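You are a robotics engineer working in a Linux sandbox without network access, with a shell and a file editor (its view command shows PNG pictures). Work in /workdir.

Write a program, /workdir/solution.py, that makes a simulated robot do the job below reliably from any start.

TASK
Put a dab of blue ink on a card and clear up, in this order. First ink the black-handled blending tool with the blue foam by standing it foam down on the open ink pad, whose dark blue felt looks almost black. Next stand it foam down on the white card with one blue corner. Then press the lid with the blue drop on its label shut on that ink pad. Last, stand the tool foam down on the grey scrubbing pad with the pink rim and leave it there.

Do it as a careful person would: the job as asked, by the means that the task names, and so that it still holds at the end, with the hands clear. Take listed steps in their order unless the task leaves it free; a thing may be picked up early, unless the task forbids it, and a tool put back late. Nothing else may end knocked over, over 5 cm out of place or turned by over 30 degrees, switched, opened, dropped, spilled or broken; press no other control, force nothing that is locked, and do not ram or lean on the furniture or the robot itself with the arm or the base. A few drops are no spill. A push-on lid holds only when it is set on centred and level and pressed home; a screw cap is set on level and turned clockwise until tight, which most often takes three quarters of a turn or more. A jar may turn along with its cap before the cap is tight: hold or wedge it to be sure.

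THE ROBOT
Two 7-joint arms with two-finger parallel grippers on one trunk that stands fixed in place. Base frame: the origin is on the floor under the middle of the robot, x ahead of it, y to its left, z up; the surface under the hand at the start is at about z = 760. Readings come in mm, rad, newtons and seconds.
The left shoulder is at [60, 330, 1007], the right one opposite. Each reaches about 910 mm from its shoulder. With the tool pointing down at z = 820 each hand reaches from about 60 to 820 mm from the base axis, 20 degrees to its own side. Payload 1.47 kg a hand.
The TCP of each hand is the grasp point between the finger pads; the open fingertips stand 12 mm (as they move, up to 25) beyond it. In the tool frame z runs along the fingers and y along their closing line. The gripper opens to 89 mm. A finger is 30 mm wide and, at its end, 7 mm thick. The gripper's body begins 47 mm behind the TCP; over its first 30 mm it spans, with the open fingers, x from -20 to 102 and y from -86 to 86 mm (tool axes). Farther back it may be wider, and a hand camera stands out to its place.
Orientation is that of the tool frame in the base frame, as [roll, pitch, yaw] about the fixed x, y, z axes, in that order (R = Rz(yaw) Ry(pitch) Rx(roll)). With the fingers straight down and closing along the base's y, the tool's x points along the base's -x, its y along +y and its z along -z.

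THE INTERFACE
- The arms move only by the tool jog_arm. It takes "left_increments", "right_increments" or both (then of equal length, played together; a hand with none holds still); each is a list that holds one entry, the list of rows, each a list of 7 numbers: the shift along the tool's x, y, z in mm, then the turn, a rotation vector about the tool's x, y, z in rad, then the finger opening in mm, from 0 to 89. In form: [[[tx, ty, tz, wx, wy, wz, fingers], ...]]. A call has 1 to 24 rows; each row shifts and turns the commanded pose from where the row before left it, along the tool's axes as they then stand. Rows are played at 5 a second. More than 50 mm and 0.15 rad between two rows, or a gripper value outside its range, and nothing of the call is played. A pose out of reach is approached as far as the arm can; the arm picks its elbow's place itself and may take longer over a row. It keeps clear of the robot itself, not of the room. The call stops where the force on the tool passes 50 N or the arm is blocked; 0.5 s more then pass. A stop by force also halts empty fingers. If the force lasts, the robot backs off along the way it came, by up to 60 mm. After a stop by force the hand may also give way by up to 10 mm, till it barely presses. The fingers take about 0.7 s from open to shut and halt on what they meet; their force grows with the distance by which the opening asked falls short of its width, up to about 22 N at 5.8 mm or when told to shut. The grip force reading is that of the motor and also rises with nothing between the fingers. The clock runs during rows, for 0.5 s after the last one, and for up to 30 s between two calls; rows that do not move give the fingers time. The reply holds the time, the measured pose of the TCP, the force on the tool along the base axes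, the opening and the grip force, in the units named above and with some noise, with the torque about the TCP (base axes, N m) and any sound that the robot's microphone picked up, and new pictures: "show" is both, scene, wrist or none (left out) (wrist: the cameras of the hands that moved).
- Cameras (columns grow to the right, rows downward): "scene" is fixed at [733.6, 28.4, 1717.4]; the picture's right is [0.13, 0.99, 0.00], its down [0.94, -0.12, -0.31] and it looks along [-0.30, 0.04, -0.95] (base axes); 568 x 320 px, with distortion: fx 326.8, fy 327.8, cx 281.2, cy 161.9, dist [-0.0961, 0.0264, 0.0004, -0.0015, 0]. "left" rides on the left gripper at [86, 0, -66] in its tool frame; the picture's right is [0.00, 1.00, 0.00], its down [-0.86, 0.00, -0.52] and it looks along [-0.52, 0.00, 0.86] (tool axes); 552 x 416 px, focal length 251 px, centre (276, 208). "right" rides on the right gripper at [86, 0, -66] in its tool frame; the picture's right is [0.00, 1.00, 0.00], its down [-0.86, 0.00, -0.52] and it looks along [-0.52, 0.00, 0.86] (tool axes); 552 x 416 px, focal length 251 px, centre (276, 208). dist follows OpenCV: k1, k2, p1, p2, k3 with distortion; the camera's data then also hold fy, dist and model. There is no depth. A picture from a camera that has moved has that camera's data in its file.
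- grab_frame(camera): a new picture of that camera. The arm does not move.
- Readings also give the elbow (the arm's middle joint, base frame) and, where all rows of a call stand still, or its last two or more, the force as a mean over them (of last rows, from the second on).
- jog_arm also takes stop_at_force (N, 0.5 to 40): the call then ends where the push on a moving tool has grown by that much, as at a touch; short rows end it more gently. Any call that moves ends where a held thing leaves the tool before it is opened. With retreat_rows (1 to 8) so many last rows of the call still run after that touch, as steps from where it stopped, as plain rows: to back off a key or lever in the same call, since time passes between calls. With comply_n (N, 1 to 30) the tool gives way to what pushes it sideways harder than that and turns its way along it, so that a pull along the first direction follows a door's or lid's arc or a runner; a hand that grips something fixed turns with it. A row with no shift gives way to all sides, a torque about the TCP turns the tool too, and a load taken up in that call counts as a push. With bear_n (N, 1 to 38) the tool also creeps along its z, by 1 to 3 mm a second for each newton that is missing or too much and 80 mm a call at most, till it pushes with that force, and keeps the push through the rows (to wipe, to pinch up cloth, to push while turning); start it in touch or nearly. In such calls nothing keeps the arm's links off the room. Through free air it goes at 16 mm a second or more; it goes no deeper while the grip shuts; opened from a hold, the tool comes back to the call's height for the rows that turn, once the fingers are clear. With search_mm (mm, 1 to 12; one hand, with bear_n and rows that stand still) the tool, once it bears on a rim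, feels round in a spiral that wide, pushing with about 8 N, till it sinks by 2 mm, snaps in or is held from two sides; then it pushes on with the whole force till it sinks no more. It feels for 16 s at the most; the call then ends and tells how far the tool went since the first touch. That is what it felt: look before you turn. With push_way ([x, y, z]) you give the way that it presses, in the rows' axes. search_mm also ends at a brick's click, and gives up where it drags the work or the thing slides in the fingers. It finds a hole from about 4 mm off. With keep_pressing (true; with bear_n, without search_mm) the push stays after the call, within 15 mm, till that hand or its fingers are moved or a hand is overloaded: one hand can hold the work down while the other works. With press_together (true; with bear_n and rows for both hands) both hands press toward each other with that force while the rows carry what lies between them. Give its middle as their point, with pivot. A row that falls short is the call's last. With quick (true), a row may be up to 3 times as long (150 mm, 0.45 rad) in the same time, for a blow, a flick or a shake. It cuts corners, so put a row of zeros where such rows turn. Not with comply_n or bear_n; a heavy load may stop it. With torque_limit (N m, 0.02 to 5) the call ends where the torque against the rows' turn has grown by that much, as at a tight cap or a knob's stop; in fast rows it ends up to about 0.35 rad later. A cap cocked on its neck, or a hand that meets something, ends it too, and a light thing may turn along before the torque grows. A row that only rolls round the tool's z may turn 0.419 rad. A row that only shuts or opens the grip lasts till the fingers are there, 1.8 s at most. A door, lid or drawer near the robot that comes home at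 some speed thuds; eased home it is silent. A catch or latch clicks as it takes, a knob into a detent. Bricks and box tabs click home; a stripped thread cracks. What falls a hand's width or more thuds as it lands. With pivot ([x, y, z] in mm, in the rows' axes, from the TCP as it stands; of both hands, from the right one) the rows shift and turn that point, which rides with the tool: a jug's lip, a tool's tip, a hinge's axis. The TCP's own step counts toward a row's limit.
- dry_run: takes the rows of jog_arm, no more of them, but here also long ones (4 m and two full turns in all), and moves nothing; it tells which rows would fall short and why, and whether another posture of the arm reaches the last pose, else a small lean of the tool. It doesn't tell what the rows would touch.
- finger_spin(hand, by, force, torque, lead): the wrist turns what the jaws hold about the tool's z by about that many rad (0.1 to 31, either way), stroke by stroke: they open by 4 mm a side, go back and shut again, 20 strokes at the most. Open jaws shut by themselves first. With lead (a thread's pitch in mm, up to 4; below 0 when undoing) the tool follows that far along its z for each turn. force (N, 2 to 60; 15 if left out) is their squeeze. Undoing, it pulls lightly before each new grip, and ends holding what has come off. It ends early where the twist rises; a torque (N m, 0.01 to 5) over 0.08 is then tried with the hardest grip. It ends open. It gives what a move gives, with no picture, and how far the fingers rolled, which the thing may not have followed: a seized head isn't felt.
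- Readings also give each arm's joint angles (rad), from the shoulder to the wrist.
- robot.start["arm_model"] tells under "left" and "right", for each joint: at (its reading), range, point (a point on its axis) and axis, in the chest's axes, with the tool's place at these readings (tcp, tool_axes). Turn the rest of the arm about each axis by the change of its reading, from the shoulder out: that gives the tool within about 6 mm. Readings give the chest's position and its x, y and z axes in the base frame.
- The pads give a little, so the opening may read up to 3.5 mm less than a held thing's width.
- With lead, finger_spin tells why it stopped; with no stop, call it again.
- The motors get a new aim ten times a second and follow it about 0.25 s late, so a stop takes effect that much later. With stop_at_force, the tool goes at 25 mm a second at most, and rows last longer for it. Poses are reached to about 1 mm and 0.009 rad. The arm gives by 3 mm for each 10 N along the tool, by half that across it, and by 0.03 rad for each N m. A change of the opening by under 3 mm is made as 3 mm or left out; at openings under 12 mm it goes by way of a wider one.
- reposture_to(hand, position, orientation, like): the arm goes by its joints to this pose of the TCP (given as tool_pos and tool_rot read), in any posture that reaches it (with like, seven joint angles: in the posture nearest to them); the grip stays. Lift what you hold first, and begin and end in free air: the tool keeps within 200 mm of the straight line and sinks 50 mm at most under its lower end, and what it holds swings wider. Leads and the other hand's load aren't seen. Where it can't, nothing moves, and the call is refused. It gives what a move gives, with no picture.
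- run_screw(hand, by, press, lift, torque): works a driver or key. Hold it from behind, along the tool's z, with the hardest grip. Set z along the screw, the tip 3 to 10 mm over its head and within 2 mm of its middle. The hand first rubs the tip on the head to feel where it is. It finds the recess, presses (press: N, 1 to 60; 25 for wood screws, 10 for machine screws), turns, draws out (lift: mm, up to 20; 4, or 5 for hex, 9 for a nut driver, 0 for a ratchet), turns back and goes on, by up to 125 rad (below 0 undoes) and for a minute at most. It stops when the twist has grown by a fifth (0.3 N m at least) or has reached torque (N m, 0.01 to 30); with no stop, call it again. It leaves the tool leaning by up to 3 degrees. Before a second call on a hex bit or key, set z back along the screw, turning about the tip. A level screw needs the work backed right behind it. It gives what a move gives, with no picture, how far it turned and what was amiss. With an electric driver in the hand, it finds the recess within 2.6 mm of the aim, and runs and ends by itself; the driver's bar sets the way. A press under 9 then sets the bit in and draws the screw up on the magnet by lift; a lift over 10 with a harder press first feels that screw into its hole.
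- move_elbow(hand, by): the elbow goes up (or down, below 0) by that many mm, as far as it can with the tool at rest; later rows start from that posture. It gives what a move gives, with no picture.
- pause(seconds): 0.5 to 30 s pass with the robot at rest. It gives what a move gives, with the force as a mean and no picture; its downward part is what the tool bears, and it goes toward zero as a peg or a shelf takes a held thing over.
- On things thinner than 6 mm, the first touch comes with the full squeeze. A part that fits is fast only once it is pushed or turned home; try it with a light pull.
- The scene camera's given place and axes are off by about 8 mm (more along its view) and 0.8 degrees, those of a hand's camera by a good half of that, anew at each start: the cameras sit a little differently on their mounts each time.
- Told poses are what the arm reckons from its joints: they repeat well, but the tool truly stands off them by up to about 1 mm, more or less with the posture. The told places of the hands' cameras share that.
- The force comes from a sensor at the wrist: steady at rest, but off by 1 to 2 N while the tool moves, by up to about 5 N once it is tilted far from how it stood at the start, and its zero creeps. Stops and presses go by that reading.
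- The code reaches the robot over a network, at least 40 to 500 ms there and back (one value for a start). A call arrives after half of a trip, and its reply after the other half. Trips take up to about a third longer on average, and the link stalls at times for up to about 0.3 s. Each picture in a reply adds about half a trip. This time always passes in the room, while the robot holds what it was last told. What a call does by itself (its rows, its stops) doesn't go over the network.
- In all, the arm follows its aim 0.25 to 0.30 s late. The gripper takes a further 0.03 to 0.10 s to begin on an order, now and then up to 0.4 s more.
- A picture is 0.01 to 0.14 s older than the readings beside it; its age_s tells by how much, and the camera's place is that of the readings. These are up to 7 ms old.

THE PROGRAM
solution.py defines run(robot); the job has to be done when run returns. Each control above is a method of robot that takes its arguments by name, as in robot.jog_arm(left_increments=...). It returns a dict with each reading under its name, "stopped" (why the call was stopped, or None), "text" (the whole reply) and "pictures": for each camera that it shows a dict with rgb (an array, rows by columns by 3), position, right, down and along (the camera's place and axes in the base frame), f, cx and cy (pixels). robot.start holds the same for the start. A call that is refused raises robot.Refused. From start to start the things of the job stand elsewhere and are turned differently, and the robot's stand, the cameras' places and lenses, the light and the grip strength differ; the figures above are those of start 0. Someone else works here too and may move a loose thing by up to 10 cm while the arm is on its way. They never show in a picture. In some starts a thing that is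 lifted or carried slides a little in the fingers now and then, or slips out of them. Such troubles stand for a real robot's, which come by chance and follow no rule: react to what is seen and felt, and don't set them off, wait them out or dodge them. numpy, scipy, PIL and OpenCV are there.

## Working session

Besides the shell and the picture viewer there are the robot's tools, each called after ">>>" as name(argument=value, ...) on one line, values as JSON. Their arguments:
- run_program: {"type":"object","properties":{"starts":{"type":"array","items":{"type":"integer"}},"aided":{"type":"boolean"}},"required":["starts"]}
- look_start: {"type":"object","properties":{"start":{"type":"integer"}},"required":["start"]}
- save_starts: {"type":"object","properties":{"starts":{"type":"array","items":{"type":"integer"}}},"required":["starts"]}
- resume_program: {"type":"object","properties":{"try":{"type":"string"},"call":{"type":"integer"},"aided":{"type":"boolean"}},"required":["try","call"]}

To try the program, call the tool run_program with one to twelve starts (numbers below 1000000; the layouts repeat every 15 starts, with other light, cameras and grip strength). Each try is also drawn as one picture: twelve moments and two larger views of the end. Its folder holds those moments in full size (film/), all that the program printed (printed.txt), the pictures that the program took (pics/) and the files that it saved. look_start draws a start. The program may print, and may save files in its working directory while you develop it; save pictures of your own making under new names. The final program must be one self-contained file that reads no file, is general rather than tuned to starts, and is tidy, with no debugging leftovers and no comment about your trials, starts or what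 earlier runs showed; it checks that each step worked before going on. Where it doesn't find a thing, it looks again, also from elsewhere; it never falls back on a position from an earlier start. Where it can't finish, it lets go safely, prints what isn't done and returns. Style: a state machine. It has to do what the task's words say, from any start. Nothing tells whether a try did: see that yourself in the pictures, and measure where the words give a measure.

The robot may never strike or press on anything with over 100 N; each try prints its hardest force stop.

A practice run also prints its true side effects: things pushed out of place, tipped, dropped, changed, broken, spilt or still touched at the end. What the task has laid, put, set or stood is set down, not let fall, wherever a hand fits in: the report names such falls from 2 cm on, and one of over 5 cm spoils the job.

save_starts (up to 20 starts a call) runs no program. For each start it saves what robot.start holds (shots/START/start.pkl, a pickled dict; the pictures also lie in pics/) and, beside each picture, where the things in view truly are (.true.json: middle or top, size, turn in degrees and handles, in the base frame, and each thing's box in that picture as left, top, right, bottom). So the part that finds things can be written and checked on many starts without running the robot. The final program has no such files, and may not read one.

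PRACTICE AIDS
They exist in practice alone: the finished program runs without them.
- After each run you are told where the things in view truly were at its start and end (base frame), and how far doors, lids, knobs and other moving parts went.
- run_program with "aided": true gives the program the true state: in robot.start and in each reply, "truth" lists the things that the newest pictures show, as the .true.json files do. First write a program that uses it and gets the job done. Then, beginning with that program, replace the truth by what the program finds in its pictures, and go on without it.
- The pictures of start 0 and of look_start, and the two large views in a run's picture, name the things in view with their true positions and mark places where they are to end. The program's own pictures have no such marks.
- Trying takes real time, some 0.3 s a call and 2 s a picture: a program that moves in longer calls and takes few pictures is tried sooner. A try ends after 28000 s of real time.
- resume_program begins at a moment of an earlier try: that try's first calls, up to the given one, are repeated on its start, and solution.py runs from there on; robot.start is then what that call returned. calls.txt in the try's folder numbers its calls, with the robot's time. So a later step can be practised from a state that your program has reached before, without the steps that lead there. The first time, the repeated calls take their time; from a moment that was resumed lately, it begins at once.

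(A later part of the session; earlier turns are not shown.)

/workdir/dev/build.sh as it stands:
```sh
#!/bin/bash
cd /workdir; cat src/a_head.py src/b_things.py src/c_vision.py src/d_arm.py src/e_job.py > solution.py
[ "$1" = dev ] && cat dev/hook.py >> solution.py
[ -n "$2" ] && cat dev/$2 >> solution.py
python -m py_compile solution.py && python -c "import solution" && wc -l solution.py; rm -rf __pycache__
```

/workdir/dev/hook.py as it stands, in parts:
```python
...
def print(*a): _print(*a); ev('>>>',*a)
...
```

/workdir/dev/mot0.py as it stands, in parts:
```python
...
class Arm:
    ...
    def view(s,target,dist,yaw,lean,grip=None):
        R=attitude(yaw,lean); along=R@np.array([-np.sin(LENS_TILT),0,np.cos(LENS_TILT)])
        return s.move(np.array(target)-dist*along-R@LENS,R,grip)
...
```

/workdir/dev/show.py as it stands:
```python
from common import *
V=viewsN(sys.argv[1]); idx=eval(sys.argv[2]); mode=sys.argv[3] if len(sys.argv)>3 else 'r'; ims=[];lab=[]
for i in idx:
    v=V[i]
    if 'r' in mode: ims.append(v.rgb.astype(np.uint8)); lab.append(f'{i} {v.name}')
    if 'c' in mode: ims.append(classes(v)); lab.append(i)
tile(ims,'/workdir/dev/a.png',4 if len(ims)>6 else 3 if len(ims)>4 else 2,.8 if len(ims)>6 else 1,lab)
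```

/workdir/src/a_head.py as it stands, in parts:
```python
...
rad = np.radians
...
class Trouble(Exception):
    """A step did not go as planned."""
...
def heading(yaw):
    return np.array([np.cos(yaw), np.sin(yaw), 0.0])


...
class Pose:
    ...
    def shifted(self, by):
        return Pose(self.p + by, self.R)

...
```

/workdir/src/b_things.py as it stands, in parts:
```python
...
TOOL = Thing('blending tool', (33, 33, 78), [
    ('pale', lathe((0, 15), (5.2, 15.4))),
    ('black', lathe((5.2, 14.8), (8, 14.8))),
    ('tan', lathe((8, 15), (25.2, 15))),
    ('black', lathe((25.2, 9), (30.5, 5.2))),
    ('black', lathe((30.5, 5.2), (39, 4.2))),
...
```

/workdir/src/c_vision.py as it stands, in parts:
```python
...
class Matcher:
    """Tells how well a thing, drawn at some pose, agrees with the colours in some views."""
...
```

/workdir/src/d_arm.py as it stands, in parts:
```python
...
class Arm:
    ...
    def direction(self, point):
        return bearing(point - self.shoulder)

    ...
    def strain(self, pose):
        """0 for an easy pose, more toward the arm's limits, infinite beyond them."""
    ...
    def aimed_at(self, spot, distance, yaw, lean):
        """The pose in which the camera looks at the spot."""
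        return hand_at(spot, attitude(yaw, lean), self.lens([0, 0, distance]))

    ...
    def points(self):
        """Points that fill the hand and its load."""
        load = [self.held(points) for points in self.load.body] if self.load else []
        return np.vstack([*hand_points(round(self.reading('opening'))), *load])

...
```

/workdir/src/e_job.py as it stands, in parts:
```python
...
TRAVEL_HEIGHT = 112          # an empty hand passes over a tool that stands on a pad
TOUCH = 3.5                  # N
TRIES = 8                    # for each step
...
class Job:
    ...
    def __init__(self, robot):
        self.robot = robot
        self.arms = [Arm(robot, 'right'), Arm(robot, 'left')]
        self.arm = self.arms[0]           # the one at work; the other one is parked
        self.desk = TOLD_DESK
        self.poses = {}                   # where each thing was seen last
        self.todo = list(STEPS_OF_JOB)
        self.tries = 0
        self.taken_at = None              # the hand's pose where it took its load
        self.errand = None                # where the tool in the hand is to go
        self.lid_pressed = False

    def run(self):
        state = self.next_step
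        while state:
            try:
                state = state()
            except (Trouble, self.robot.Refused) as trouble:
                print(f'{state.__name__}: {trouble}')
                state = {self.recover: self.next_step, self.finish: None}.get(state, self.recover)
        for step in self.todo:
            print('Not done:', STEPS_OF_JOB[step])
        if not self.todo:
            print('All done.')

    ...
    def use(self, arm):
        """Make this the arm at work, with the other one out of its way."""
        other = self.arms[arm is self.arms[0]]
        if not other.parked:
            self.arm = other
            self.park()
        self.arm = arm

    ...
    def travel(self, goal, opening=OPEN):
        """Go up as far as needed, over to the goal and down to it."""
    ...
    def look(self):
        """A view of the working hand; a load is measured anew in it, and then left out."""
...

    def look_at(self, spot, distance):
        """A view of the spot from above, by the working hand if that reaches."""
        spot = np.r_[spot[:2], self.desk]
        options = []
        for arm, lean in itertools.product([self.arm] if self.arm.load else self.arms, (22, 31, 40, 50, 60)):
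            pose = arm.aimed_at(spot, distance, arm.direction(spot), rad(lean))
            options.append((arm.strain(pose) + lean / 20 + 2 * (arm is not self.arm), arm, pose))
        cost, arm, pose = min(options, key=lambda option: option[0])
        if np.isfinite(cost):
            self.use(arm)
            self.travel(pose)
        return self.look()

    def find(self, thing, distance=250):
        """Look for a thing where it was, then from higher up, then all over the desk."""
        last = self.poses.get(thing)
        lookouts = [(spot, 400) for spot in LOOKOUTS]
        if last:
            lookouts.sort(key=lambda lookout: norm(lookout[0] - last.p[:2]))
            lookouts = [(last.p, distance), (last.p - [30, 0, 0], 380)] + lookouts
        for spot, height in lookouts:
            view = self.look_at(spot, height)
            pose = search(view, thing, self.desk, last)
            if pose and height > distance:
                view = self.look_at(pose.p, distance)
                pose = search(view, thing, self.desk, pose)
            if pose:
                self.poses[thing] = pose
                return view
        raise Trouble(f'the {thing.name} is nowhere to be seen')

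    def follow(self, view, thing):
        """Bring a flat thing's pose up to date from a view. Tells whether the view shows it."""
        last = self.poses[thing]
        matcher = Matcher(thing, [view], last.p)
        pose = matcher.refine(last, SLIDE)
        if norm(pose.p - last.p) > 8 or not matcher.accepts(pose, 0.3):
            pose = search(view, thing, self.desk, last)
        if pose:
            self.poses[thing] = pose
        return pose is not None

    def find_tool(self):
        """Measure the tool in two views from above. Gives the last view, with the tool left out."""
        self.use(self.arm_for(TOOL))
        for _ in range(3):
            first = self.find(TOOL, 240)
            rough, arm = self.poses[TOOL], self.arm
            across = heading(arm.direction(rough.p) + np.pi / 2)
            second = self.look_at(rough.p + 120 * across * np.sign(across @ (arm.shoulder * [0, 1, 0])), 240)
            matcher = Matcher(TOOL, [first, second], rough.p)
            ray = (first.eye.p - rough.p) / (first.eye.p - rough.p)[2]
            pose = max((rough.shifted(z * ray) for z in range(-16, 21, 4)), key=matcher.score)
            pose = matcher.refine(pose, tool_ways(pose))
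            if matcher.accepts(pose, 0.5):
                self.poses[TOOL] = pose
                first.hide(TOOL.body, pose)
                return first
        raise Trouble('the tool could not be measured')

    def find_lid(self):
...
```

```bash
cd /workdir && head -20 runs/010_start0/events.txt && cd dev && python show.py 010_start0 'range(12,16)' rc
```

```text
survey r call 0 t 0.0 pic 0
   mount [0.1, -3.6, 1.4] [-0.42, -0.06, -0.01] 760.0
   survey blending tool [744.3, -51.2, 778.7] tilt 99.0 err [-0.6, -0.6, -0.8] 2.0 truetilt 99
   survey open ink pad [616.2, 141.3, 760.0] tilt 0.0 err [1.2, -0.7, 0.0] 0.1 truetilt 0
   survey card [689.7, 27.5, 760.0] tilt 0.0 err [0.5, 1.0, 0.0] 0.5 truetilt None
   survey lid [784.6, 201.7, 760.0] tilt 0.0 err [0.6, 0.7, 0.0] -0.8 truetilt 0
survey l call 15 t 38.3 pic 6
   mount [0.1, -1.6, 4.1] [-0.13, -0.04, -0.02] 760.0
   survey blending tool [745.6, -50.7, 778.7] tilt 99.0 err [0.7, -0.1, -0.8] 0.5 truetilt 99
   survey open ink pad [615.9, 141.3, 760.0] tilt 0.0 err [0.9, -0.7, 0.0] 0.2 truetilt 0
   survey card [689.4, 26.0, 760.0] tilt 0.0 err [0.1, -0.5, 0.0] 0.1 truetilt None
   survey lid [784.7, 199.3, 760.0] tilt 0.0 err [0.7, -1.7, 0.0] -0.2 truetilt 0
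   survey scrubbing pad [413.9, -133.9, 760.0] tilt 0.0 err [0.9, 0.1, 0.0] 0.3 truetilt 0
inspect_tool r call 29 t 77.8 pic 12
>>> inspect_tool: the tool could not be measured
recover r call 42 t 102.2 pic 18
inspect_tool r call 44 t 105.1 pic 18
>>> inspect_tool: the tool could not be measured
recover r call 56 t 121.1 pic 24
inspect_tool r call 58 t 124.0 pic 24
```

View /workdir/dev/a.png

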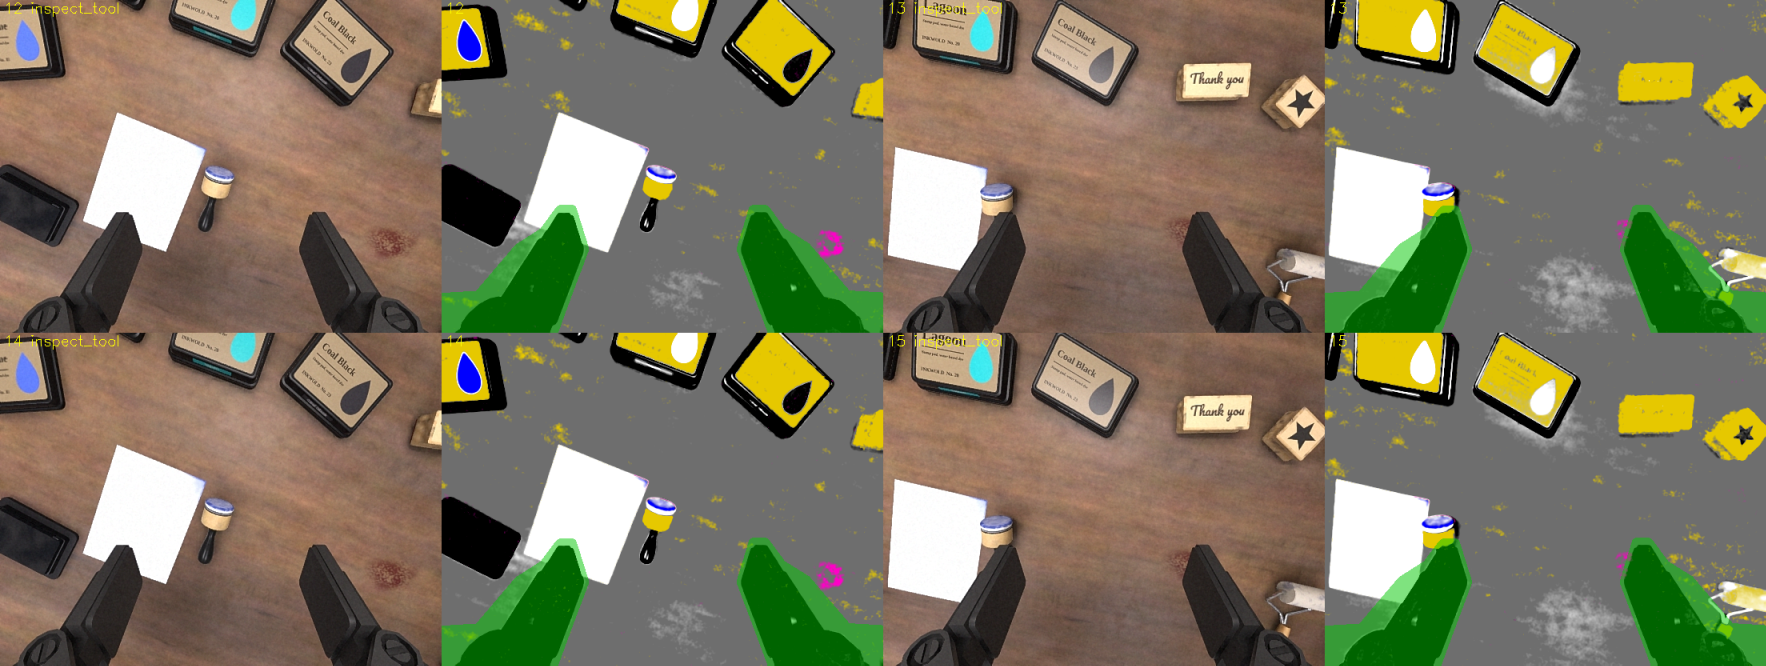

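```bash
cd /workdir && python - <<'E'
p='src/e_job.py'; s=open(p).read()
a=s.index("    def look_at("); b=s.index("    def find(")
s=s[:a]+'''    def look_at(self, spot, distance, unlike=None):
        """A view of the spot, by the working hand if that reaches: from above, or else unlike a given view."""
        spot = np.r_[spot[:2], self.desk]
        side = (0, 30, -30)[self.misses % 3]      # after a miss, from another side
        options = []
        for arm, yaw, lean in itertools.product([self.arm] if self.arm.load else self.arms,
                                                range(-60, 61, 30), (5, 22, 31, 40, 50, 60)):
            pose = arm.aimed_at(spot, distance, arm.direction(spot) + rad(yaw), rad(lean))
            along = (pose * arm.lens).R[:, 2]
            too_low = self.desk + LOOK_HEIGHT - pose(arm.points())[:, 2].min()
            pose = pose.shifted(along / along[2] * max(0, too_low))
            if unlike is None or along @ unlike.eye.R[:, 2] < np.cos(rad(24)):
                cost = arm.strain(pose) + abs(lean - 31) / 20 + abs(yaw - side) / 30 + 3 * (arm is not self.arm)
                options.append((cost, arm, pose))
        cost, arm, pose = min(options, key=lambda option: option[0])
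        if np.isfinite(cost):
            self.use(arm)
            self.travel(pose)
        return self.look()

'''+s[b:]
s=s.replace("""            rough, arm = self.poses[TOOL], self.arm
            across = heading(arm.direction(rough.p) + np.pi / 2)
            second = self.look_at(rough.p + 120 * across * np.sign(across @ (arm.shoulder * [0, 1, 0])), 240)
            matcher = Matcher(TOOL, [first, second], rough.p)
""","""            rough = self.poses[TOOL]
            matcher = Matcher(TOOL, [first, self.look_at(rough.p, 240, first)], rough.p)
""")
s=s.replace("""                return first
        raise""","""                return first
            self.misses += 1
        raise""")
s=s.replace("""                return pose
        raise Trouble('the lid could not""","""                return pose
            self.misses += 1
        raise Trouble('the lid could not""")
s=s.replace("""        self.tries = 0
        self.taken_at""","""        self.tries = self.misses = 0
        self.taken_at""")
s=s.replace("""                print(f'{state.__name__}: {trouble}')
""","""                print(f'{state.__name__}: {trouble}')
                self.misses += 1
""")
s=s.replace("TOUCH = 3.5 ","LOOK_HEIGHT = 100\nTOUCH = 3.5 ")
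open(p,'w').write(s)
E
dev/build.sh dev
```

```text
1284 solution.py
```

>>> run_program(starts=[0], aided=true)

```text
start 0: the program ran to its end; ended at 257 s after 120 calls; force stops 0; side effects: none; picture: runs/011_start0/film.png
truly, at the start (base frame, mm): blending tool for blue ink middle [703.0, -56.0, 773.0], turned -84.0 degrees; blue ink pad middle [615.0, 142.0, 768.0], turned 81.0 degrees; white card with a blue corner middle [689.0, 27.0, 761.0], its own corners [[620.0, 81.0, 760.0], [619.0, -27.0, 760.0], [759.0, -28.0, 760.0], [759.0, 80.0, 760.0]], 100% lying open; stamp scrubbing pad middle [413.0, -134.0, 767.0], turned 8.0 degrees; blue foam pad middle [742.0, -51.0, 779.0], turned -84.0 degrees; ink roller middle [667.0, -420.0, 767.0], turned -90.0 degrees; blue ink pad lid middle [784.0, 201.0, 767.0], turned -64.0 degrees
truly, at the end (base frame, mm): blending tool for blue ink middle [414.0, -134.0, 816.0], turned -162.0 degrees; white card with a blue corner middle [689.0, 27.0, 761.0], its own corners [[620.0, 81.0, 760.0], [619.0, -27.0, 760.0], [759.0, -28.0, 760.0], [759.0, 80.0, 760.0]], 100% lying open; stamp scrubbing pad middle [413.0, -134.0, 767.0], turned 8.0 degrees; embosser lever middle [668.0, -740.0, 875.0], turned to -0.0 degrees (shut 0.0, open 33.0); cream card middle [670.0, 515.0, 761.0], its own corners [[602.0, 571.0, 760.0], [598.0, 463.0, 760.0], [738.0, 459.0, 760.0], [742.0, 567.0, 760.0]], 100% lying open; stamping platform lid middle [678.0, 730.0, 773.0], turned to -0.5 degrees (shut 0.0, open 171.0); craft heat tool middle [696.0, -535.0, 785.0], turned -90.0 degrees; stamping platform middle [681.0, 730.0, 769.0], turned -90.0 degrees; ink roller middle [667.0, -420.0, 767.0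], turned -90.0 degrees; seal embosser middle [687.0, -740.0, 803.0], turned -90.0 degrees; embosser die middle [710.0, -740.0, 783.0], slid to -0.0 (shut 0.0, open 8.0); heat tool switch middle [755.0, -536.0, 815.0], turned to -12.0 degrees (shut -12.0, open 12.0); rubber roller middle [735.0, -420.0, 776.0], turned to 1.8 degrees (shut 0.0, open 360.0)
truly, parts that move: embosser lever turns from 0 (shut) to 33 (open) degrees: -0 at the start, -0 to -0 on the way, -0 at the end; heat tool switch turns from -12 (shut) to 12 (open) degrees: -12 at the start, -12 to -12 on the way, -12 at the end; rubber roller turns from 0 (shut) to 360 (open) degrees: 1.8 at the start, 1.8 to 1.8 on the way, 1.8 at the end; embosser die slides from 0 (shut) to 8 (open) mm: -0 at the start, -0 to -0 on the way, -0 at the end; stamping platform lid turns from 0 (shut) to 171 (open) degrees: -0.5 at the start, -0.5 to -0.5 on the way, -0.5 at the end
Done: stand the tool on the ink pad
Done: stand the tool on the card
Done: press the lid shut on the ink pad
Done: leave the tool on the scrubbing pad
All done.
calls 120 pics 34 time 256.6 cpu 17
```

```bash
cd /workdir && tail -n +14 runs/011_start0/events.txt | cut -c1-230 | sed 's/the force on the tool changed.*along as t//' | head -120
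```

```text
inspect_tool r call 29 t 77.9 pic 12
   two views blending tool [745.1, -50.9, 780.6] tilt 100.0 err [0.1, -0.3, 1.2] 1.3 truetilt 99
take_tool r call 34 t 91.7 pic 14
   before grasp blending tool [744.6, -50.9, 780.6] tilt 100.0 err [-0.3, -0.2, 1.2] 1.3 truetilt 99
   gripped right 17.7 yaw,lean [7.1, 52.0] off [0.4, -0.4, -0.4]
place_tool r call 40 t 103.0 pic 15
   in hand blending tool [615.5, 141.4, 791.6] tilt 1.6 err [1.5, -1.6, 0.6] 2.8 truetilt 1
      slid [-0.8, -0.3, -0.4] [0.4, 1.3, -0.4]
   follow open ink pad [615.8, 142.0, 760.0] tilt 0.0 err [0.8, -0.0, 0.0] 1.2 truetilt 0
   call 46 jog_arm STOP stopped in row 10 (right hand): the force on the tool changed by as much as was asked; the commanded pose now lies on the row's line, as far along as  [] [620.1, 119.6, 848.2] F [0.0, 0.0, 0.4] T [170.0, 10
   release at [616.3, 142.1, 776.7] tilt 0.1 yaw,lean [-80.9, 49.0] F [0.0, 0.0, 0.4] rel pad 
inspect_tool r call 48 t 119.2 pic 16
   two views blending tool [616.7, 142.6, 776.1] tilt 0.3 err [0.7, -0.4, 0.1] 0.3 truetilt 0
   follow open ink pad [616.0, 142.0, 760.0] tilt 0.0 err [1.0, -0.0, 0.0] -0.4 truetilt 0
>>> Done: stand the tool on the ink pad
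take_tool l call 53 t 131.4 pic 18
   before grasp blending tool [616.7, 142.8, 776.1] tilt 0.3 err [0.7, -0.2, 0.1] 0.3 truetilt 0
   gripped left 17.3 yaw,lean [-15.0, 0.0] off [0.5, 0.3, 0.6]
place_tool l call 58 t 140.6 pic 19
   in hand blending tool [695.7, 14.9, 789.6] tilt 1.4 err [1.7, -0.1, 1.6] 1.5 truetilt 1
      slid [-1.5, 0.8, -1.3] [-0.7, -1.1, 0.0]
   follow card [690.7, 26.4, 760.0] tilt 0.0 err [1.4, -0.1, 0.0] 0.1 truetilt None
   call 63 jog_arm STOP stopped in row 13 (left hand):  [] [697.5, 14.4, 832.1] F [0.3, 0.0, 1.1] T [10.0, 80.0
   release at [696.8, 14.1, 761.8] tilt 0.2 yaw,lean [-14.9, 1.2] F [0.3, 0.0, 1.1] rel pad 
inspect_tool l call 65 t 152.6 pic 20
   two views blending tool [698.1, 14.8, 761.8] tilt 0.0 err [1.1, -0.2, 0.8] 0.0 truetilt 0
   follow card [690.3, 26.3, 760.0] tilt 0.0 err [1.0, -0.2, 0.0] 0.3 truetilt None
>>> Done: stand the tool on the card
inspect_lid l call 69 t 159.2 pic 22
   traced lid [785.3, 201.2, 759.6] tilt 0.6 err [1.3, 0.2, -0.4] -0.2 truetilt 0
take_lid l call 72 t 163.9 pic 23
   before grasp lid [785.1, 201.1, 759.1] tilt 0.6 err [1.1, 0.1, -0.9] -0.2 truetilt 0
   gripped left 68.7 yaw,lean [-64.4, 24.1] off [-0.1, -0.0, 0.9]
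seat_lid l call 78 t 176.6 pic 24
   in hand lid [628.3, 211.0, 787.6] tilt 0.8 err [1.3, -0.0, -1.4] 0.3 truetilt 1
      slid [-1.4, 0.6, -0.0] [-0.6, 0.1, -0.2]
   follow open ink pad [616.1, 142.6, 760.0] tilt 0.0 err [1.1, 0.6, 0.0] 0.0 truetilt 0
   call 84 jog_arm STOP stopped in row 8 (left hand): h [] [615.2, 135.1, 796.1] F [0.8, -0.5, 0.8] T [80.0, 14
   release at [616.3, 142.9, 769.7] tilt 0.2 yaw,lean [-99.2, 23.9] F [0.8, -0.5, 0.8] rel pad [0.89, -0.1, 9.74]
inspect_lid l call 86 t 189.3 pic 25
   traced lid [616.7, 141.6, 765.6] tilt 1.2 err [0.7, -0.4, -0.4] -0.3 truetilt 0
press_lid l call 88 t 194.1 pic 26
   call 93 jog_arm STOP stopped in row 19 (left hand):  heard: snap [617.6, 142.0, 803.4] F [0.5, -0.2, 1.4] T 
inspect_lid l call 94 t 206.0 pic 27
   traced lid [618.9, 142.0, 764.4] tilt 1.2 err [0.9, -0.0, -0.6] -0.3 truetilt 0
>>> Done: press the lid shut on the ink pad
inspect_tool l call 97 t 210.1 pic 28
   two views blending tool [697.9, 15.1, 761.3] tilt 0.4 err [0.9, 0.1, 0.3] 0.4 truetilt 1
take_tool l call 101 t 215.9 pic 30
   before grasp blending tool [697.6, 15.7, 761.3] tilt 0.4 err [0.6, 0.7, 0.3] 0.4 truetilt 1
   gripped left 16.7 yaw,lean [-30.0, 12.0] off [-0.0, -0.1, 0.5]
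place_tool l call 107 t 227.5 pic 31
   in hand blending tool [413.8, -134.1, 790.6] tilt 0.5 err [1.8, -0.1, 2.6] 1.7 truetilt 0
      slid [0.0, 1.2, -1.8] [0.1, 0.5, 0.0]
   follow scrubbing pad [413.2, -134.0, 760.0] tilt 0.0 err [0.2, 0.0, 0.0] -1.0 truetilt 0
   call 112 jog_arm STOP stopped in row 8 (left hand): h [] [415.2, -133.3, 846.4] F [0.9, 0.2, 0.6] T [-50.0, 
   release at [414.3, -134.2, 776.8] tilt 0.0 yaw,lean [-29.8, 11.4] F [0.9, 0.2, 0.6] rel pad 
inspect_tool l call 114 t 239.4 pic 32
   two views blending tool [415.0, -133.8, 775.4] tilt 0.2 err [1.0, 0.2, 1.4] 0.2 truetilt 0
   follow scrubbing pad [413.5, -133.8, 760.0] tilt 0.0 err [0.5, 0.2, 0.0] 0.2 truetilt 0
>>> Done: leave the tool on the scrubbing pad
finish r call 119 t 252.0 pic 34
>>> All done.
```

View /workdir/runs/011_start0/film.png

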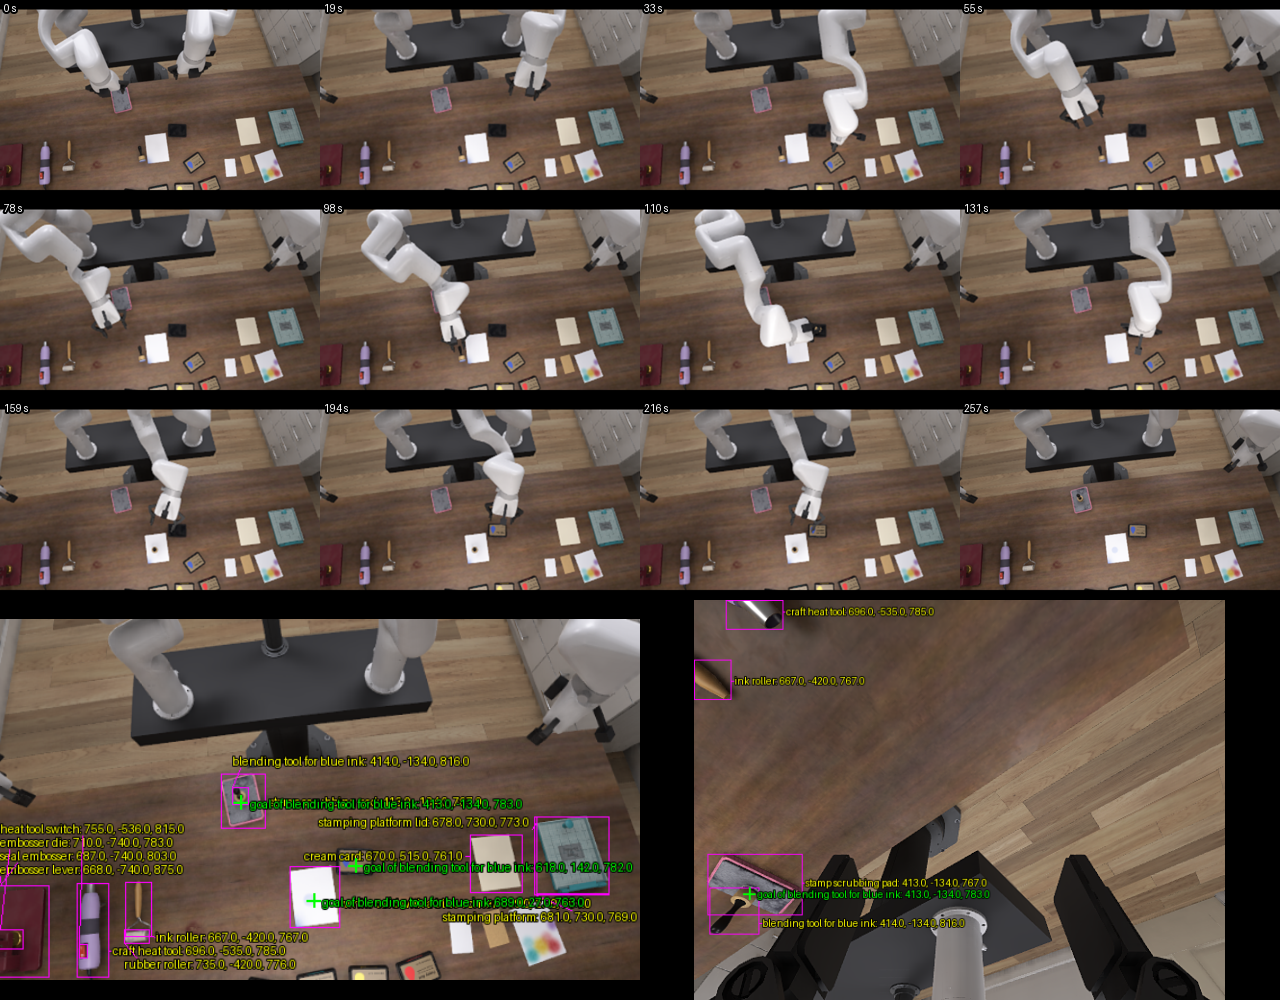

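>>> run_program(starts=[1,2,3,4,5,6,7], aided=true)

```text
start 1: the program ran to its end; ended at 241 s after 120 calls; force stops 0; side effects: none; picture: runs/012_start1/film.png
truly, at the start (base frame, mm): blending tool for blue ink middle [653.0, -56.0, 773.0], turned -84.0 degrees; blue ink pad middle [645.0, 158.0, 768.0], turned -59.0 degrees; white card with a blue corner middle [639.0, 27.0, 761.0], its own corners [[570.0, 81.0, 760.0], [569.0, -27.0, 760.0], [709.0, -28.0, 760.0], [709.0, 80.0, 760.0]], 100% lying open; stamp scrubbing pad middle [630.0, -244.0, 767.0], turned 73.0 degrees; blue foam pad middle [692.0, -51.0, 779.0], turned -84.0 degrees; ink roller middle [617.0, -420.0, 767.0], turned -90.0 degrees; blue ink pad lid middle [734.0, 201.0, 767.0], turned -64.0 degrees; rubber roller middle [685.0, -420.0, 776.0], turned to 1.8 degrees (shut 0.0, open 360.0)
truly, at the end (base frame, mm): blending tool for blue ink middle [630.0, -245.0, 816.0], turned -171.0 degrees; white card with a blue corner middle [639.0, 27.0, 761.0], its own corners [[570.0, 81.0, 760.0], [569.0, -27.0, 760.0], [709.0, -28.0, 760.0], [709.0, 80.0, 760.0]], 100% lying open; stamp scrubbing pad middle [630.0, -244.0, 767.0], turned 73.0 degrees; cream card middle [620.0, 515.0, 761.0], its own corners [[552.0, 571.0, 760.0], [548.0, 463.0, 760.0], [688.0, 459.0, 760.0], [692.0, 567.0, 760.0]], 100% lying open; craft heat tool middle [646.0, -535.0, 785.0], turned -90.0 degrees; stamping platform lid middle [628.0, 730.0, 773.0], turned to -0.5 degrees (shut 0.0, open 171.0); stamping platform middle [631.0, 730.0, 769.0], turned -90.0 degrees; ink roller middle [617.0, -420.0, 767.0], turned -90.0 degrees; rubber roller middle [685.0, -420.0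, 776.0], turned to 1.8 degrees (shut 0.0, open 360.0)
truly, parts that move: rubber roller turns from 0 (shut) to 360 (open) degrees: 1.8 at the start, 1.8 to 1.8 on the way, 1.8 at the end; heat tool switch turns from -12 (shut) to 12 (open) degrees: -12 at the start, -12 to -12 on the way, -12 at the end; stamping platform lid turns from 0 (shut) to 171 (open) degrees: -0.5 at the start, -0.5 to -0.5 on the way, -0.5 at the end
Done: stand the tool on the ink pad
Done: stand the tool on the card
Done: press the lid shut on the ink pad
Done: leave the tool on the scrubbing pad
All done.
calls 120 pics 34 time 240.7 cpu 19

start 2: the program ran to its end; ended at 286 s after 141 calls; force stops 0; side effects: none; picture: runs/012_start2/film.png
truly, at the start (base frame, mm): blending tool for blue ink middle [703.0, -106.0, 773.0], turned -84.0 degrees; blue ink pad middle [587.0, 107.0, 768.0], turned 49.0 degrees; white card with a blue corner middle [689.0, -24.0, 761.0], its own corners [[620.0, 31.0, 760.0], [619.0, -77.0, 760.0], [759.0, -78.0, 760.0], [759.0, 30.0, 760.0]], 100% lying open; stamp scrubbing pad middle [447.0, -162.0, 767.0], turned 32.0 degrees; blue foam pad middle [742.0, -101.0, 779.0], turned -84.0 degrees; cream card middle [670.0, 465.0, 761.0], its own corners [[602.0, 521.0, 760.0], [598.0, 413.0, 760.0], [738.0, 408.0, 760.0], [742.0, 516.0, 760.0]], 100% lying open; blue ink pad lid middle [784.0, 151.0, 767.0], turned -64.0 degrees
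truly, at the end (base frame, mm): blending tool for blue ink middle [446.0, -166.0, 816.0], turned -136.0 degrees; white card with a blue corner middle [689.0, -24.0, 761.0], its own corners [[620.0, 31.0, 760.0], [619.0, -77.0, 760.0], [759.0, -78.0, 760.0], [759.0, 30.0, 760.0]], 100% lying open; stamp scrubbing pad middle [447.0, -162.0, 767.0], turned 32.0 degrees; embosser lever middle [667.0, -790.0, 875.0], turned to -0.0 degrees (shut 0.0, open 33.0); ink roller middle [667.0, -470.0, 767.0], turned -90.0 degrees; craft heat tool middle [696.0, -585.0, 785.0], turned -90.0 degrees; cream card middle [670.0, 465.0, 761.0], its own corners [[602.0, 521.0, 760.0], [598.0, 413.0, 760.0], [738.0, 408.0, 760.0], [742.0, 516.0, 760.0]], 100% lying open; heat tool switch middle [755.0, -586.0, 815.0], turned to -12.0 degrees (shut -12.0, open 12.0); seal embosser middle [687.0, -790.0, 803.0], turned -90.0 degrees; rubber roller middle [734.0, -470.0, 776.0], turned to 1.8 degrees (shut 0.0, open 360.0); embosser die middle [710.0, -790.0, 783.0], slid to -0.0 (shut 0.0, open 8.0)
truly, parts that move: rubber roller turns from 0 (shut) to 360 (open) degrees: 1.8 at the start, 1.8 to 1.8 on the way, 1.8 at the end; heat tool switch turns from -12 (shut) to 12 (open) degrees: -12 at the start, -12 to -12 on the way, -12 at the end; embosser lever turns from 0 (shut) to 33 (open) degrees: -0 at the start, -0 to -0 on the way, -0 at the end; embosser die slides from 0 (shut) to 8 (open) mm: -0 at the start, -0 to -0 on the way, -0 at the end; stamping platform lid turns from 0 (shut) to 171 (open) degrees: -0.5 at the start, -0.5 to -0.5 on the way, -0.5 at the end
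Done: stand the tool on the ink pad
Done: stand the tool on the card
Done: press the lid shut on the ink pad
Done: leave the tool on the scrubbing pad
All done.
calls 141 pics 37 time 285.9 cpu 18

start 3: the program ran to its end; ended at 368 s after 207 calls; force stops 0; side effects: none; picture: runs/012_start3/film.png
truly, at the start (base frame, mm): blending tool for blue ink middle [703.0, -106.0, 773.0], turned -84.0 degrees; blue ink pad middle [645.0, 119.0, 768.0], turned -163.0 degrees; white card with a blue corner middle [689.0, -24.0, 761.0], its own corners [[620.0, 31.0, 760.0], [619.0, -77.0, 760.0], [759.0, -78.0, 760.0], [759.0, 30.0, 760.0]], 100% lying open; stamp scrubbing pad middle [570.0, -329.0, 767.0], turned 46.0 degrees; blue foam pad middle [742.0, -101.0, 779.0], turned -84.0 degrees; ink roller middle [667.0, -470.0, 767.0], turned -90.0 degrees; blue ink pad lid middle [784.0, 151.0, 767.0], turned -64.0 degrees; cream card middle [670.0, 465.0, 761.0], its own corners [[602.0, 521.0, 760.0], [598.0, 413.0, 760.0], [738.0, 408.0, 760.0], [742.0, 516.0, 760.0]], 100% lying open; rubber roller middle [734.0, -470.0, 776.0], turned to 1.8 degrees (shut 0.0, open 360.0)
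truly, at the end (base frame, mm): blending tool for blue ink middle [692.0, -21.0, 803.0], turned -163.0 degrees; blue ink pad middle [646.0, 121.0, 768.0], turned -163.0 degrees; white card with a blue corner middle [689.0, -24.0, 760.0], its own corners [[619.0, 31.0, 760.0], [619.0, -77.0, 760.0], [759.0, -78.0, 760.0], [759.0, 30.0, 760.0]], 100% lying open; stamp scrubbing pad middle [570.0, -329.0, 767.0], turned 46.0 degrees; ink roller middle [667.0, -470.0, 767.0], turned -90.0 degrees; craft heat tool middle [696.0, -585.0, 785.0], turned -90.0 degrees; cream card middle [670.0, 465.0, 761.0], its own corners [[602.0, 521.0, 760.0], [598.0, 413.0, 760.0], [738.0, 408.0, 760.0], [742.0, 516.0, 760.0]], 100% lying open; rubber roller middle [734.0, -470.0, 776.0], turned to 1.8 degrees (shut 0.0, open 360.0)
truly, parts that move: rubber roller turns from 0 (shut) to 360 (open) degrees: 1.8 at the start, 1.8 to 1.8 on the way, 1.8 at the end; heat tool switch turns from -12 (shut) to 12 (open) degrees: -12 at the start, -12 to -12 on the way, -12 at the end; stamping platform lid turns from 0 (shut) to 171 (open) degrees: -0.5 at the start, -0.5 to -0.5 on the way, -0.5 at the end
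Done: stand the tool on the ink pad
Done: stand the tool on the card
Not done: press the lid shut on the ink pad
Not done: leave the tool on the scrubbing pad
calls 207 pics 47 time 368.1 cpu 20

start 4: the program ran to its end; ended at 7340 s after 3703 calls; force stops 0; side effects: ink pad blue was pushed out of place; picture: runs/012_start4/film.png
truly, at the start (base frame, mm): blending tool for blue ink middle [753.0, -156.0, 773.0], turned -84.0 degrees; blue ink pad middle [690.0, 43.0, 768.0], turned -124.0 degrees; white card with a blue corner middle [739.0, -74.0, 761.0], its own corners [[670.0, -19.0, 760.0], [669.0, -127.0, 760.0], [809.0, -128.0, 760.0], [809.0, -20.0, 760.0]], 100% lying open; stamp scrubbing pad middle [655.0, -255.0, 767.0], turned -171.0 degrees; blue foam pad middle [791.0, -151.0, 779.0], turned -84.0 degrees
truly, at the end (base frame, mm): blending tool for blue ink middle [653.0, -257.0, 816.0], turned -170.0 degrees; blue ink pad middle [414.0, -140.0, 768.0], turned -136.0 degrees; white card with a blue corner middle [738.0, -75.0, 761.0], its own corners [[666.0, -24.0, 760.0], [671.0, -131.0, 760.0], [810.0, -126.0, 760.0], [806.0, -18.0, 760.0]], 100% lying open; stamp scrubbing pad middle [655.0, -255.0, 767.0], turned -171.0 degrees; stamping platform lid middle [728.0, 630.0, 773.0], turned to -0.5 degrees (shut 0.0, open 171.0); stamping platform middle [731.0, 630.0, 769.0], turned -90.0 degrees; cream card middle [720.0, 415.0, 761.0], its own corners [[652.0, 471.0, 760.0], [648.0, 363.0, 760.0], [788.0, 358.0, 760.0], [792.0, 466.0, 760.0]], 100% lying open
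truly, parts that move: rubber roller turns from 0 (shut) to 360 (open) degrees: 1.8 at the start, 1.8 to 1.8 on the way, 1.8 at the end; heat tool switch turns from -12 (shut) to 12 (open) degrees: -12 at the start, -12 to -12 on the way, -12 at the end; stamping platform lid turns from 0 (shut) to 171 (open) degrees: -0.5 at the start, -0.5 to -0.5 on the way, -0.5 at the end
Done: stand the tool on the ink pad
Done: stand the tool on the card
seat_lid: the lid slipped out of the fingers
seat_lid: the lid slipped out of the fingers
Done: press the lid shut on the ink pad
Done: leave the tool on the scrubbing pad
All done.
calls 3703 pics 625 time 7340.0 cpu 86

start 5: the program ran to its end; ended at 410 s after 198 calls; force stops 0; side effects: none; picture: runs/012_start5/film.png
truly, at the start (base frame, mm): blending tool for blue ink middle [703.0, -106.0, 773.0], turned -84.0 degrees; blue ink pad middle [588.0, 119.0, 768.0], turned -48.0 degrees; white card with a blue corner middle [689.0, -24.0, 761.0], its own corners [[620.0, 31.0, 760.0], [619.0, -77.0, 760.0], [759.0, -78.0, 760.0], [759.0, 30.0, 760.0]], 100% lying open; stamp scrubbing pad middle [477.0, -239.0, 767.0], turned 93.0 degrees; blue foam pad middle [742.0, -101.0, 779.0], turned -84.0 degrees; ink roller middle [667.0, -470.0, 767.0], turned -90.0 degrees
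truly, at the end (base frame, mm): blending tool for blue ink middle [691.0, -27.0, 803.0], turned -147.0 degrees; blue ink pad middle [590.0, 118.0, 768.0], turned -48.0 degrees; white card with a blue corner middle [689.0, -24.0, 760.0], its own corners [[620.0, 31.0, 760.0], [619.0, -77.0, 760.0], [759.0, -78.0, 760.0], [759.0, 30.0, 760.0]], 100% lying open; stamp scrubbing pad middle [477.0, -239.0, 767.0], turned 93.0 degrees; ink roller middle [667.0, -470.0, 767.0], turned -90.0 degrees; rubber roller middle [734.0, -470.0, 776.0], turned to 1.8 degrees (shut 0.0, open 360.0)
truly, parts that move: heat tool switch turns from -12 (shut) to 12 (open) degrees: -12 at the start, -12 to -12 on the way, -12 at the end; rubber roller turns from 0 (shut) to 360 (open) degrees: 1.8 at the start, 1.8 to 1.8 on the way, 1.8 at the end; stamping platform lid turns from 0 (shut) to 171 (open) degrees: -0.5 at the start, -0.5 to -0.5 on the way, -0.5 at the end
Done: stand the tool on the ink pad
Done: stand the tool on the card
seat_lid: the lid slipped out of the fingers
seat_lid: the lid slipped out of the fingers
Not done: press the lid shut on the ink pad
Not done: leave the tool on the scrubbing pad
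calls 198 pics 45 time 410.1 cpu 19

start 6: the program ran to its end; ended at 6084 s after 3082 calls; force stops 0; side effects: ink pad blue was pushed out of place; picture: runs/012_start6/film.png
truly, at the start (base frame, mm): blending tool for blue ink middle [703.0, -106.0, 773.0], turned -84.0 degrees; blue ink pad middle [609.0, 91.0, 768.0], turned 123.0 degrees; white card with a blue corner middle [689.0, -24.0, 761.0], its own corners [[620.0, 31.0, 760.0], [619.0, -77.0, 760.0], [759.0, -78.0, 760.0], [759.0, 30.0, 760.0]], 100% lying open; stamp scrubbing pad middle [486.0, -268.0, 767.0], turned -133.0 degrees; ink roller middle [667.0, -470.0, 767.0], turned -90.0 degrees; blue foam pad middle [742.0, -101.0, 779.0], turned -84.0 degrees; rubber roller middle [734.0, -470.0, 776.0], turned to 1.8 degrees (shut 0.0, open 360.0); blue ink pad lid middle [784.0, 151.0, 767.0], turned -64.0 degrees; rubber stamp middle [905.0, -300.0, 772.0], turned -76.0 degrees; black ink pad lid middle [904.0, -165.0, 772.0], turned -106.0 degrees; craft heat tool middle [696.0, -585.0, 785.0], turned -90.0 degrees; black ink pad middle [904.0, -165.0, 768.0], turned -106.0 degrees; heat tool switch middle [755.0, -586.0, 815.0], turned to -12.0 degrees (shut -12.0, open 12.0); star stamp middle [905.0, -390.0, 772.0], turned -117.0 degrees; cream card middle [670.0, 465.0, 761.0], its own corners [[602.0, 521.0, 760.0], [598.0, 413.0, 760.0], [738.0, 408.0, 760.0], [742.0, 516.0, 760.0]], 100% lying open; flower stamp middle [905.0, -470.0, 772.0], turned -80.0 degrees
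truly, at the end (base frame, mm): blending tool for blue ink middle [482.0, -271.0, 816.0], turned -157.0 degrees; white card with a blue corner middle [691.0, -26.0, 761.0], its own corners [[620.0, 27.0, 760.0], [622.0, -81.0, 760.0], [762.0, -78.0, 760.0], [760.0, 30.0, 760.0]], 100% lying open; stamp scrubbing pad middle [486.0, -268.0, 767.0], turned -133.0 degrees; embosser lever middle [667.0, -790.0, 875.0], turned to -0.0 degrees (shut 0.0, open 33.0); ink roller middle [667.0, -470.0, 767.0], turned -90.0 degrees; stamping platform lid middle [678.0, 680.0, 773.0], turned to -0.5 degrees (shut 0.0, open 171.0); stamping platform middle [681.0, 680.0, 769.0], turned -90.0 degrees; craft heat tool middle [696.0, -585.0, 785.0], turned -90.0 degrees; cream card middle [670.0, 465.0, 761.0], its own corners [[602.0, 521.0, 760.0], [598.0, 413.0, 760.0], [738.0, 408.0, 760.0], [742.0, 516.0, 760.0]], 100% lying open; heat tool switch middle [755.0, -586.0, 815.0], turned to -12.0 degrees (shut -12.0, open 12.0); blue foam pad middle [482.0, -271.0, 777.0], turned -157.0 degrees; seal embosser middle [687.0, -790.0, 803.0], turned -90.0 degrees; embosser die middle [710.0, -790.0, 783.0], slid to -0.0 (shut 0.0, open 8.0); rubber roller middle [734.0, -470.0, 776.0], turned to 1.8 degrees (shut 0.0, open 360.0)
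truly, parts that move: rubber roller turns from 0 (shut) to 360 (open) degrees: 1.8 at the start, 1.8 to 1.8 on the way, 1.8 at the end; heat tool switch turns from -12 (shut) to 12 (open) degrees: -12 at the start, -12 to -12 on the way, -12 at the end; embosser lever turns from 0 (shut) to 33 (open) degrees: -0 at the start, -0 to -0 on the way, -0 at the end; embosser die slides from 0 (shut) to 8 (open) mm: -0 at the start, -0 to -0 on the way, -0 at the end; stamping platform lid turns from 0 (shut) to 171 (open) degrees: -0.5 at the start, -0.5 to -0.5 on the way, -0.5 at the end
Done: stand the tool on the ink pad
Done: stand the tool on the card
seat_lid: the open ink pad is nowhere to be seen
seat_lid: the open ink pad is nowhere to be seen
seat_lid: the open ink pad is nowhere to be seen
seat_lid: the open ink pad is nowhere to be seen
Done: press the lid shut on the ink pad
Done: leave the tool on the scrubbing pad
All done.
calls 3082 pics 559 time 6083.5 cpu 80

start 7: the program did not end by itself; ended at 27562 s after 14180 calls; force stops 0; side effects: ink pad blue was pushed out of place; picture: runs/012_start7/film.png
truly, at the start (base frame, mm): blending tool for blue ink middle [753.0, -156.0, 773.0], turned -84.0 degrees; blue ink pad middle [665.0, 48.0, 768.0], turned -7.0 degrees; white card with a blue corner middle [739.0, -74.0, 761.0], its own corners [[670.0, -19.0, 760.0], [669.0, -127.0, 760.0], [809.0, -128.0, 760.0], [809.0, -20.0, 760.0]], 100% lying open; stamp scrubbing pad middle [577.0, -208.0, 767.0], turned -161.0 degrees; cream card middle [720.0, 415.0, 761.0], its own corners [[652.0, 471.0, 760.0], [648.0, 363.0, 760.0], [788.0, 358.0, 760.0], [792.0, 466.0, 760.0]], 100% lying open; ink roller middle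 [717.0, -520.0, 767.0], turned -90.0 degrees; blue foam pad middle [791.0, -151.0, 779.0], turned -84.0 degrees; blue ink pad lid middle [834.0, 101.0, 767.0], turned -64.0 degrees
truly, at the end (base frame, mm): blending tool for blue ink middle [746.0, -78.0, 803.0], turned -161.0 degrees; white card with a blue corner middle [739.0, -74.0, 760.0], its own corners [[669.0, -19.0, 760.0], [669.0, -127.0, 760.0], [809.0, -128.0, 760.0], [809.0, -20.0, 760.0]], 100% lying open; stamp scrubbing pad middle [577.0, -208.0, 767.0], turned -161.0 degrees; blue ink pad lid middle [613.0, 23.0, 773.0], turned -46.0 degrees; blue foam pad middle [745.0, -79.0, 764.0], turned -161.0 degrees; yellow ink pad lid middle [954.0, 32.0, 772.0], turned -97.0 degrees; teal ink pad lid middle [950.0, -90.0, 772.0], turned -87.0 degrees; red ink pad lid middle [950.0, 155.0, 772.0], turned -79.0 degrees; white gift tag blank middle [885.0, 280.0, 761.0], its own corners [[846.0, 311.0, 760.0], [840.0, 257.0, 760.0], [925.0, 249.0, 760.0], [930.0, 302.0, 760.0]], 100% lying open; ink roller middle [717.0, -520.0, 767.0], turned -90.0 degrees; cream card middle [720.0, 415.0, 761.0], its own corners [[652.0, 471.0, 760.0], [648.0, 363.0, 760.0], [788.0, 358.0, 760.0], [792.0, 466.0, 760.0]], 100% lying open; embosser lever middle [717.0, -840.0, 875.0], turned to -0.0 degrees (shut 0.0, open 33.0); black ink pad lid middle [954.0, -215.0, 772.0], turned -106.0 degrees; craft heat tool middle [746.0, -635.0, 785.0], turned -90.0 degrees; blending tool for yellow ink middle [1045.0, 50.0, 802.0], turned -90.0 degrees; kraft gift tag blank middle [882.0, 370.0, 761.0], its own corners [[837.0, 393.0, 760.0], [842.0, 339.0, 760.0], [927.0, 347.0, 760.0], [922.0, 400.0, 760.0]], 100% lying open
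truly, parts that move: rubber roller turns from 0 (shut) to 360 (open) degrees: 1.8 at the start, 1.8 to 1.8 on the way, 1.8 at the end; heat tool switch turns from -12 (shut) to 12 (open) degrees: -12 at the start, -12 to -12 on the way, -12 at the end; embosser lever turns from 0 (shut) to 33 (open) degrees: -0 at the start, -0 to -0 on the way, -0 at the end; stamping platform lid turns from 0 (shut) to 171 (open) degrees: -0.5 at the start, -0.5 to -0.5 on the way, -0.5 at the end; tool stand turntable turns from 0 (shut) to 360 (open) degrees: -0 at the start, -0 to -0 on the way, -0 at the end
Done: stand the tool on the ink pad
Done: stand the tool on the card
seat_lid: the open ink pad is nowhere to be seen
seat_lid: the open ink pad is nowhere to be seen
seat_lid: the open ink pad is nowhere to be seen
```

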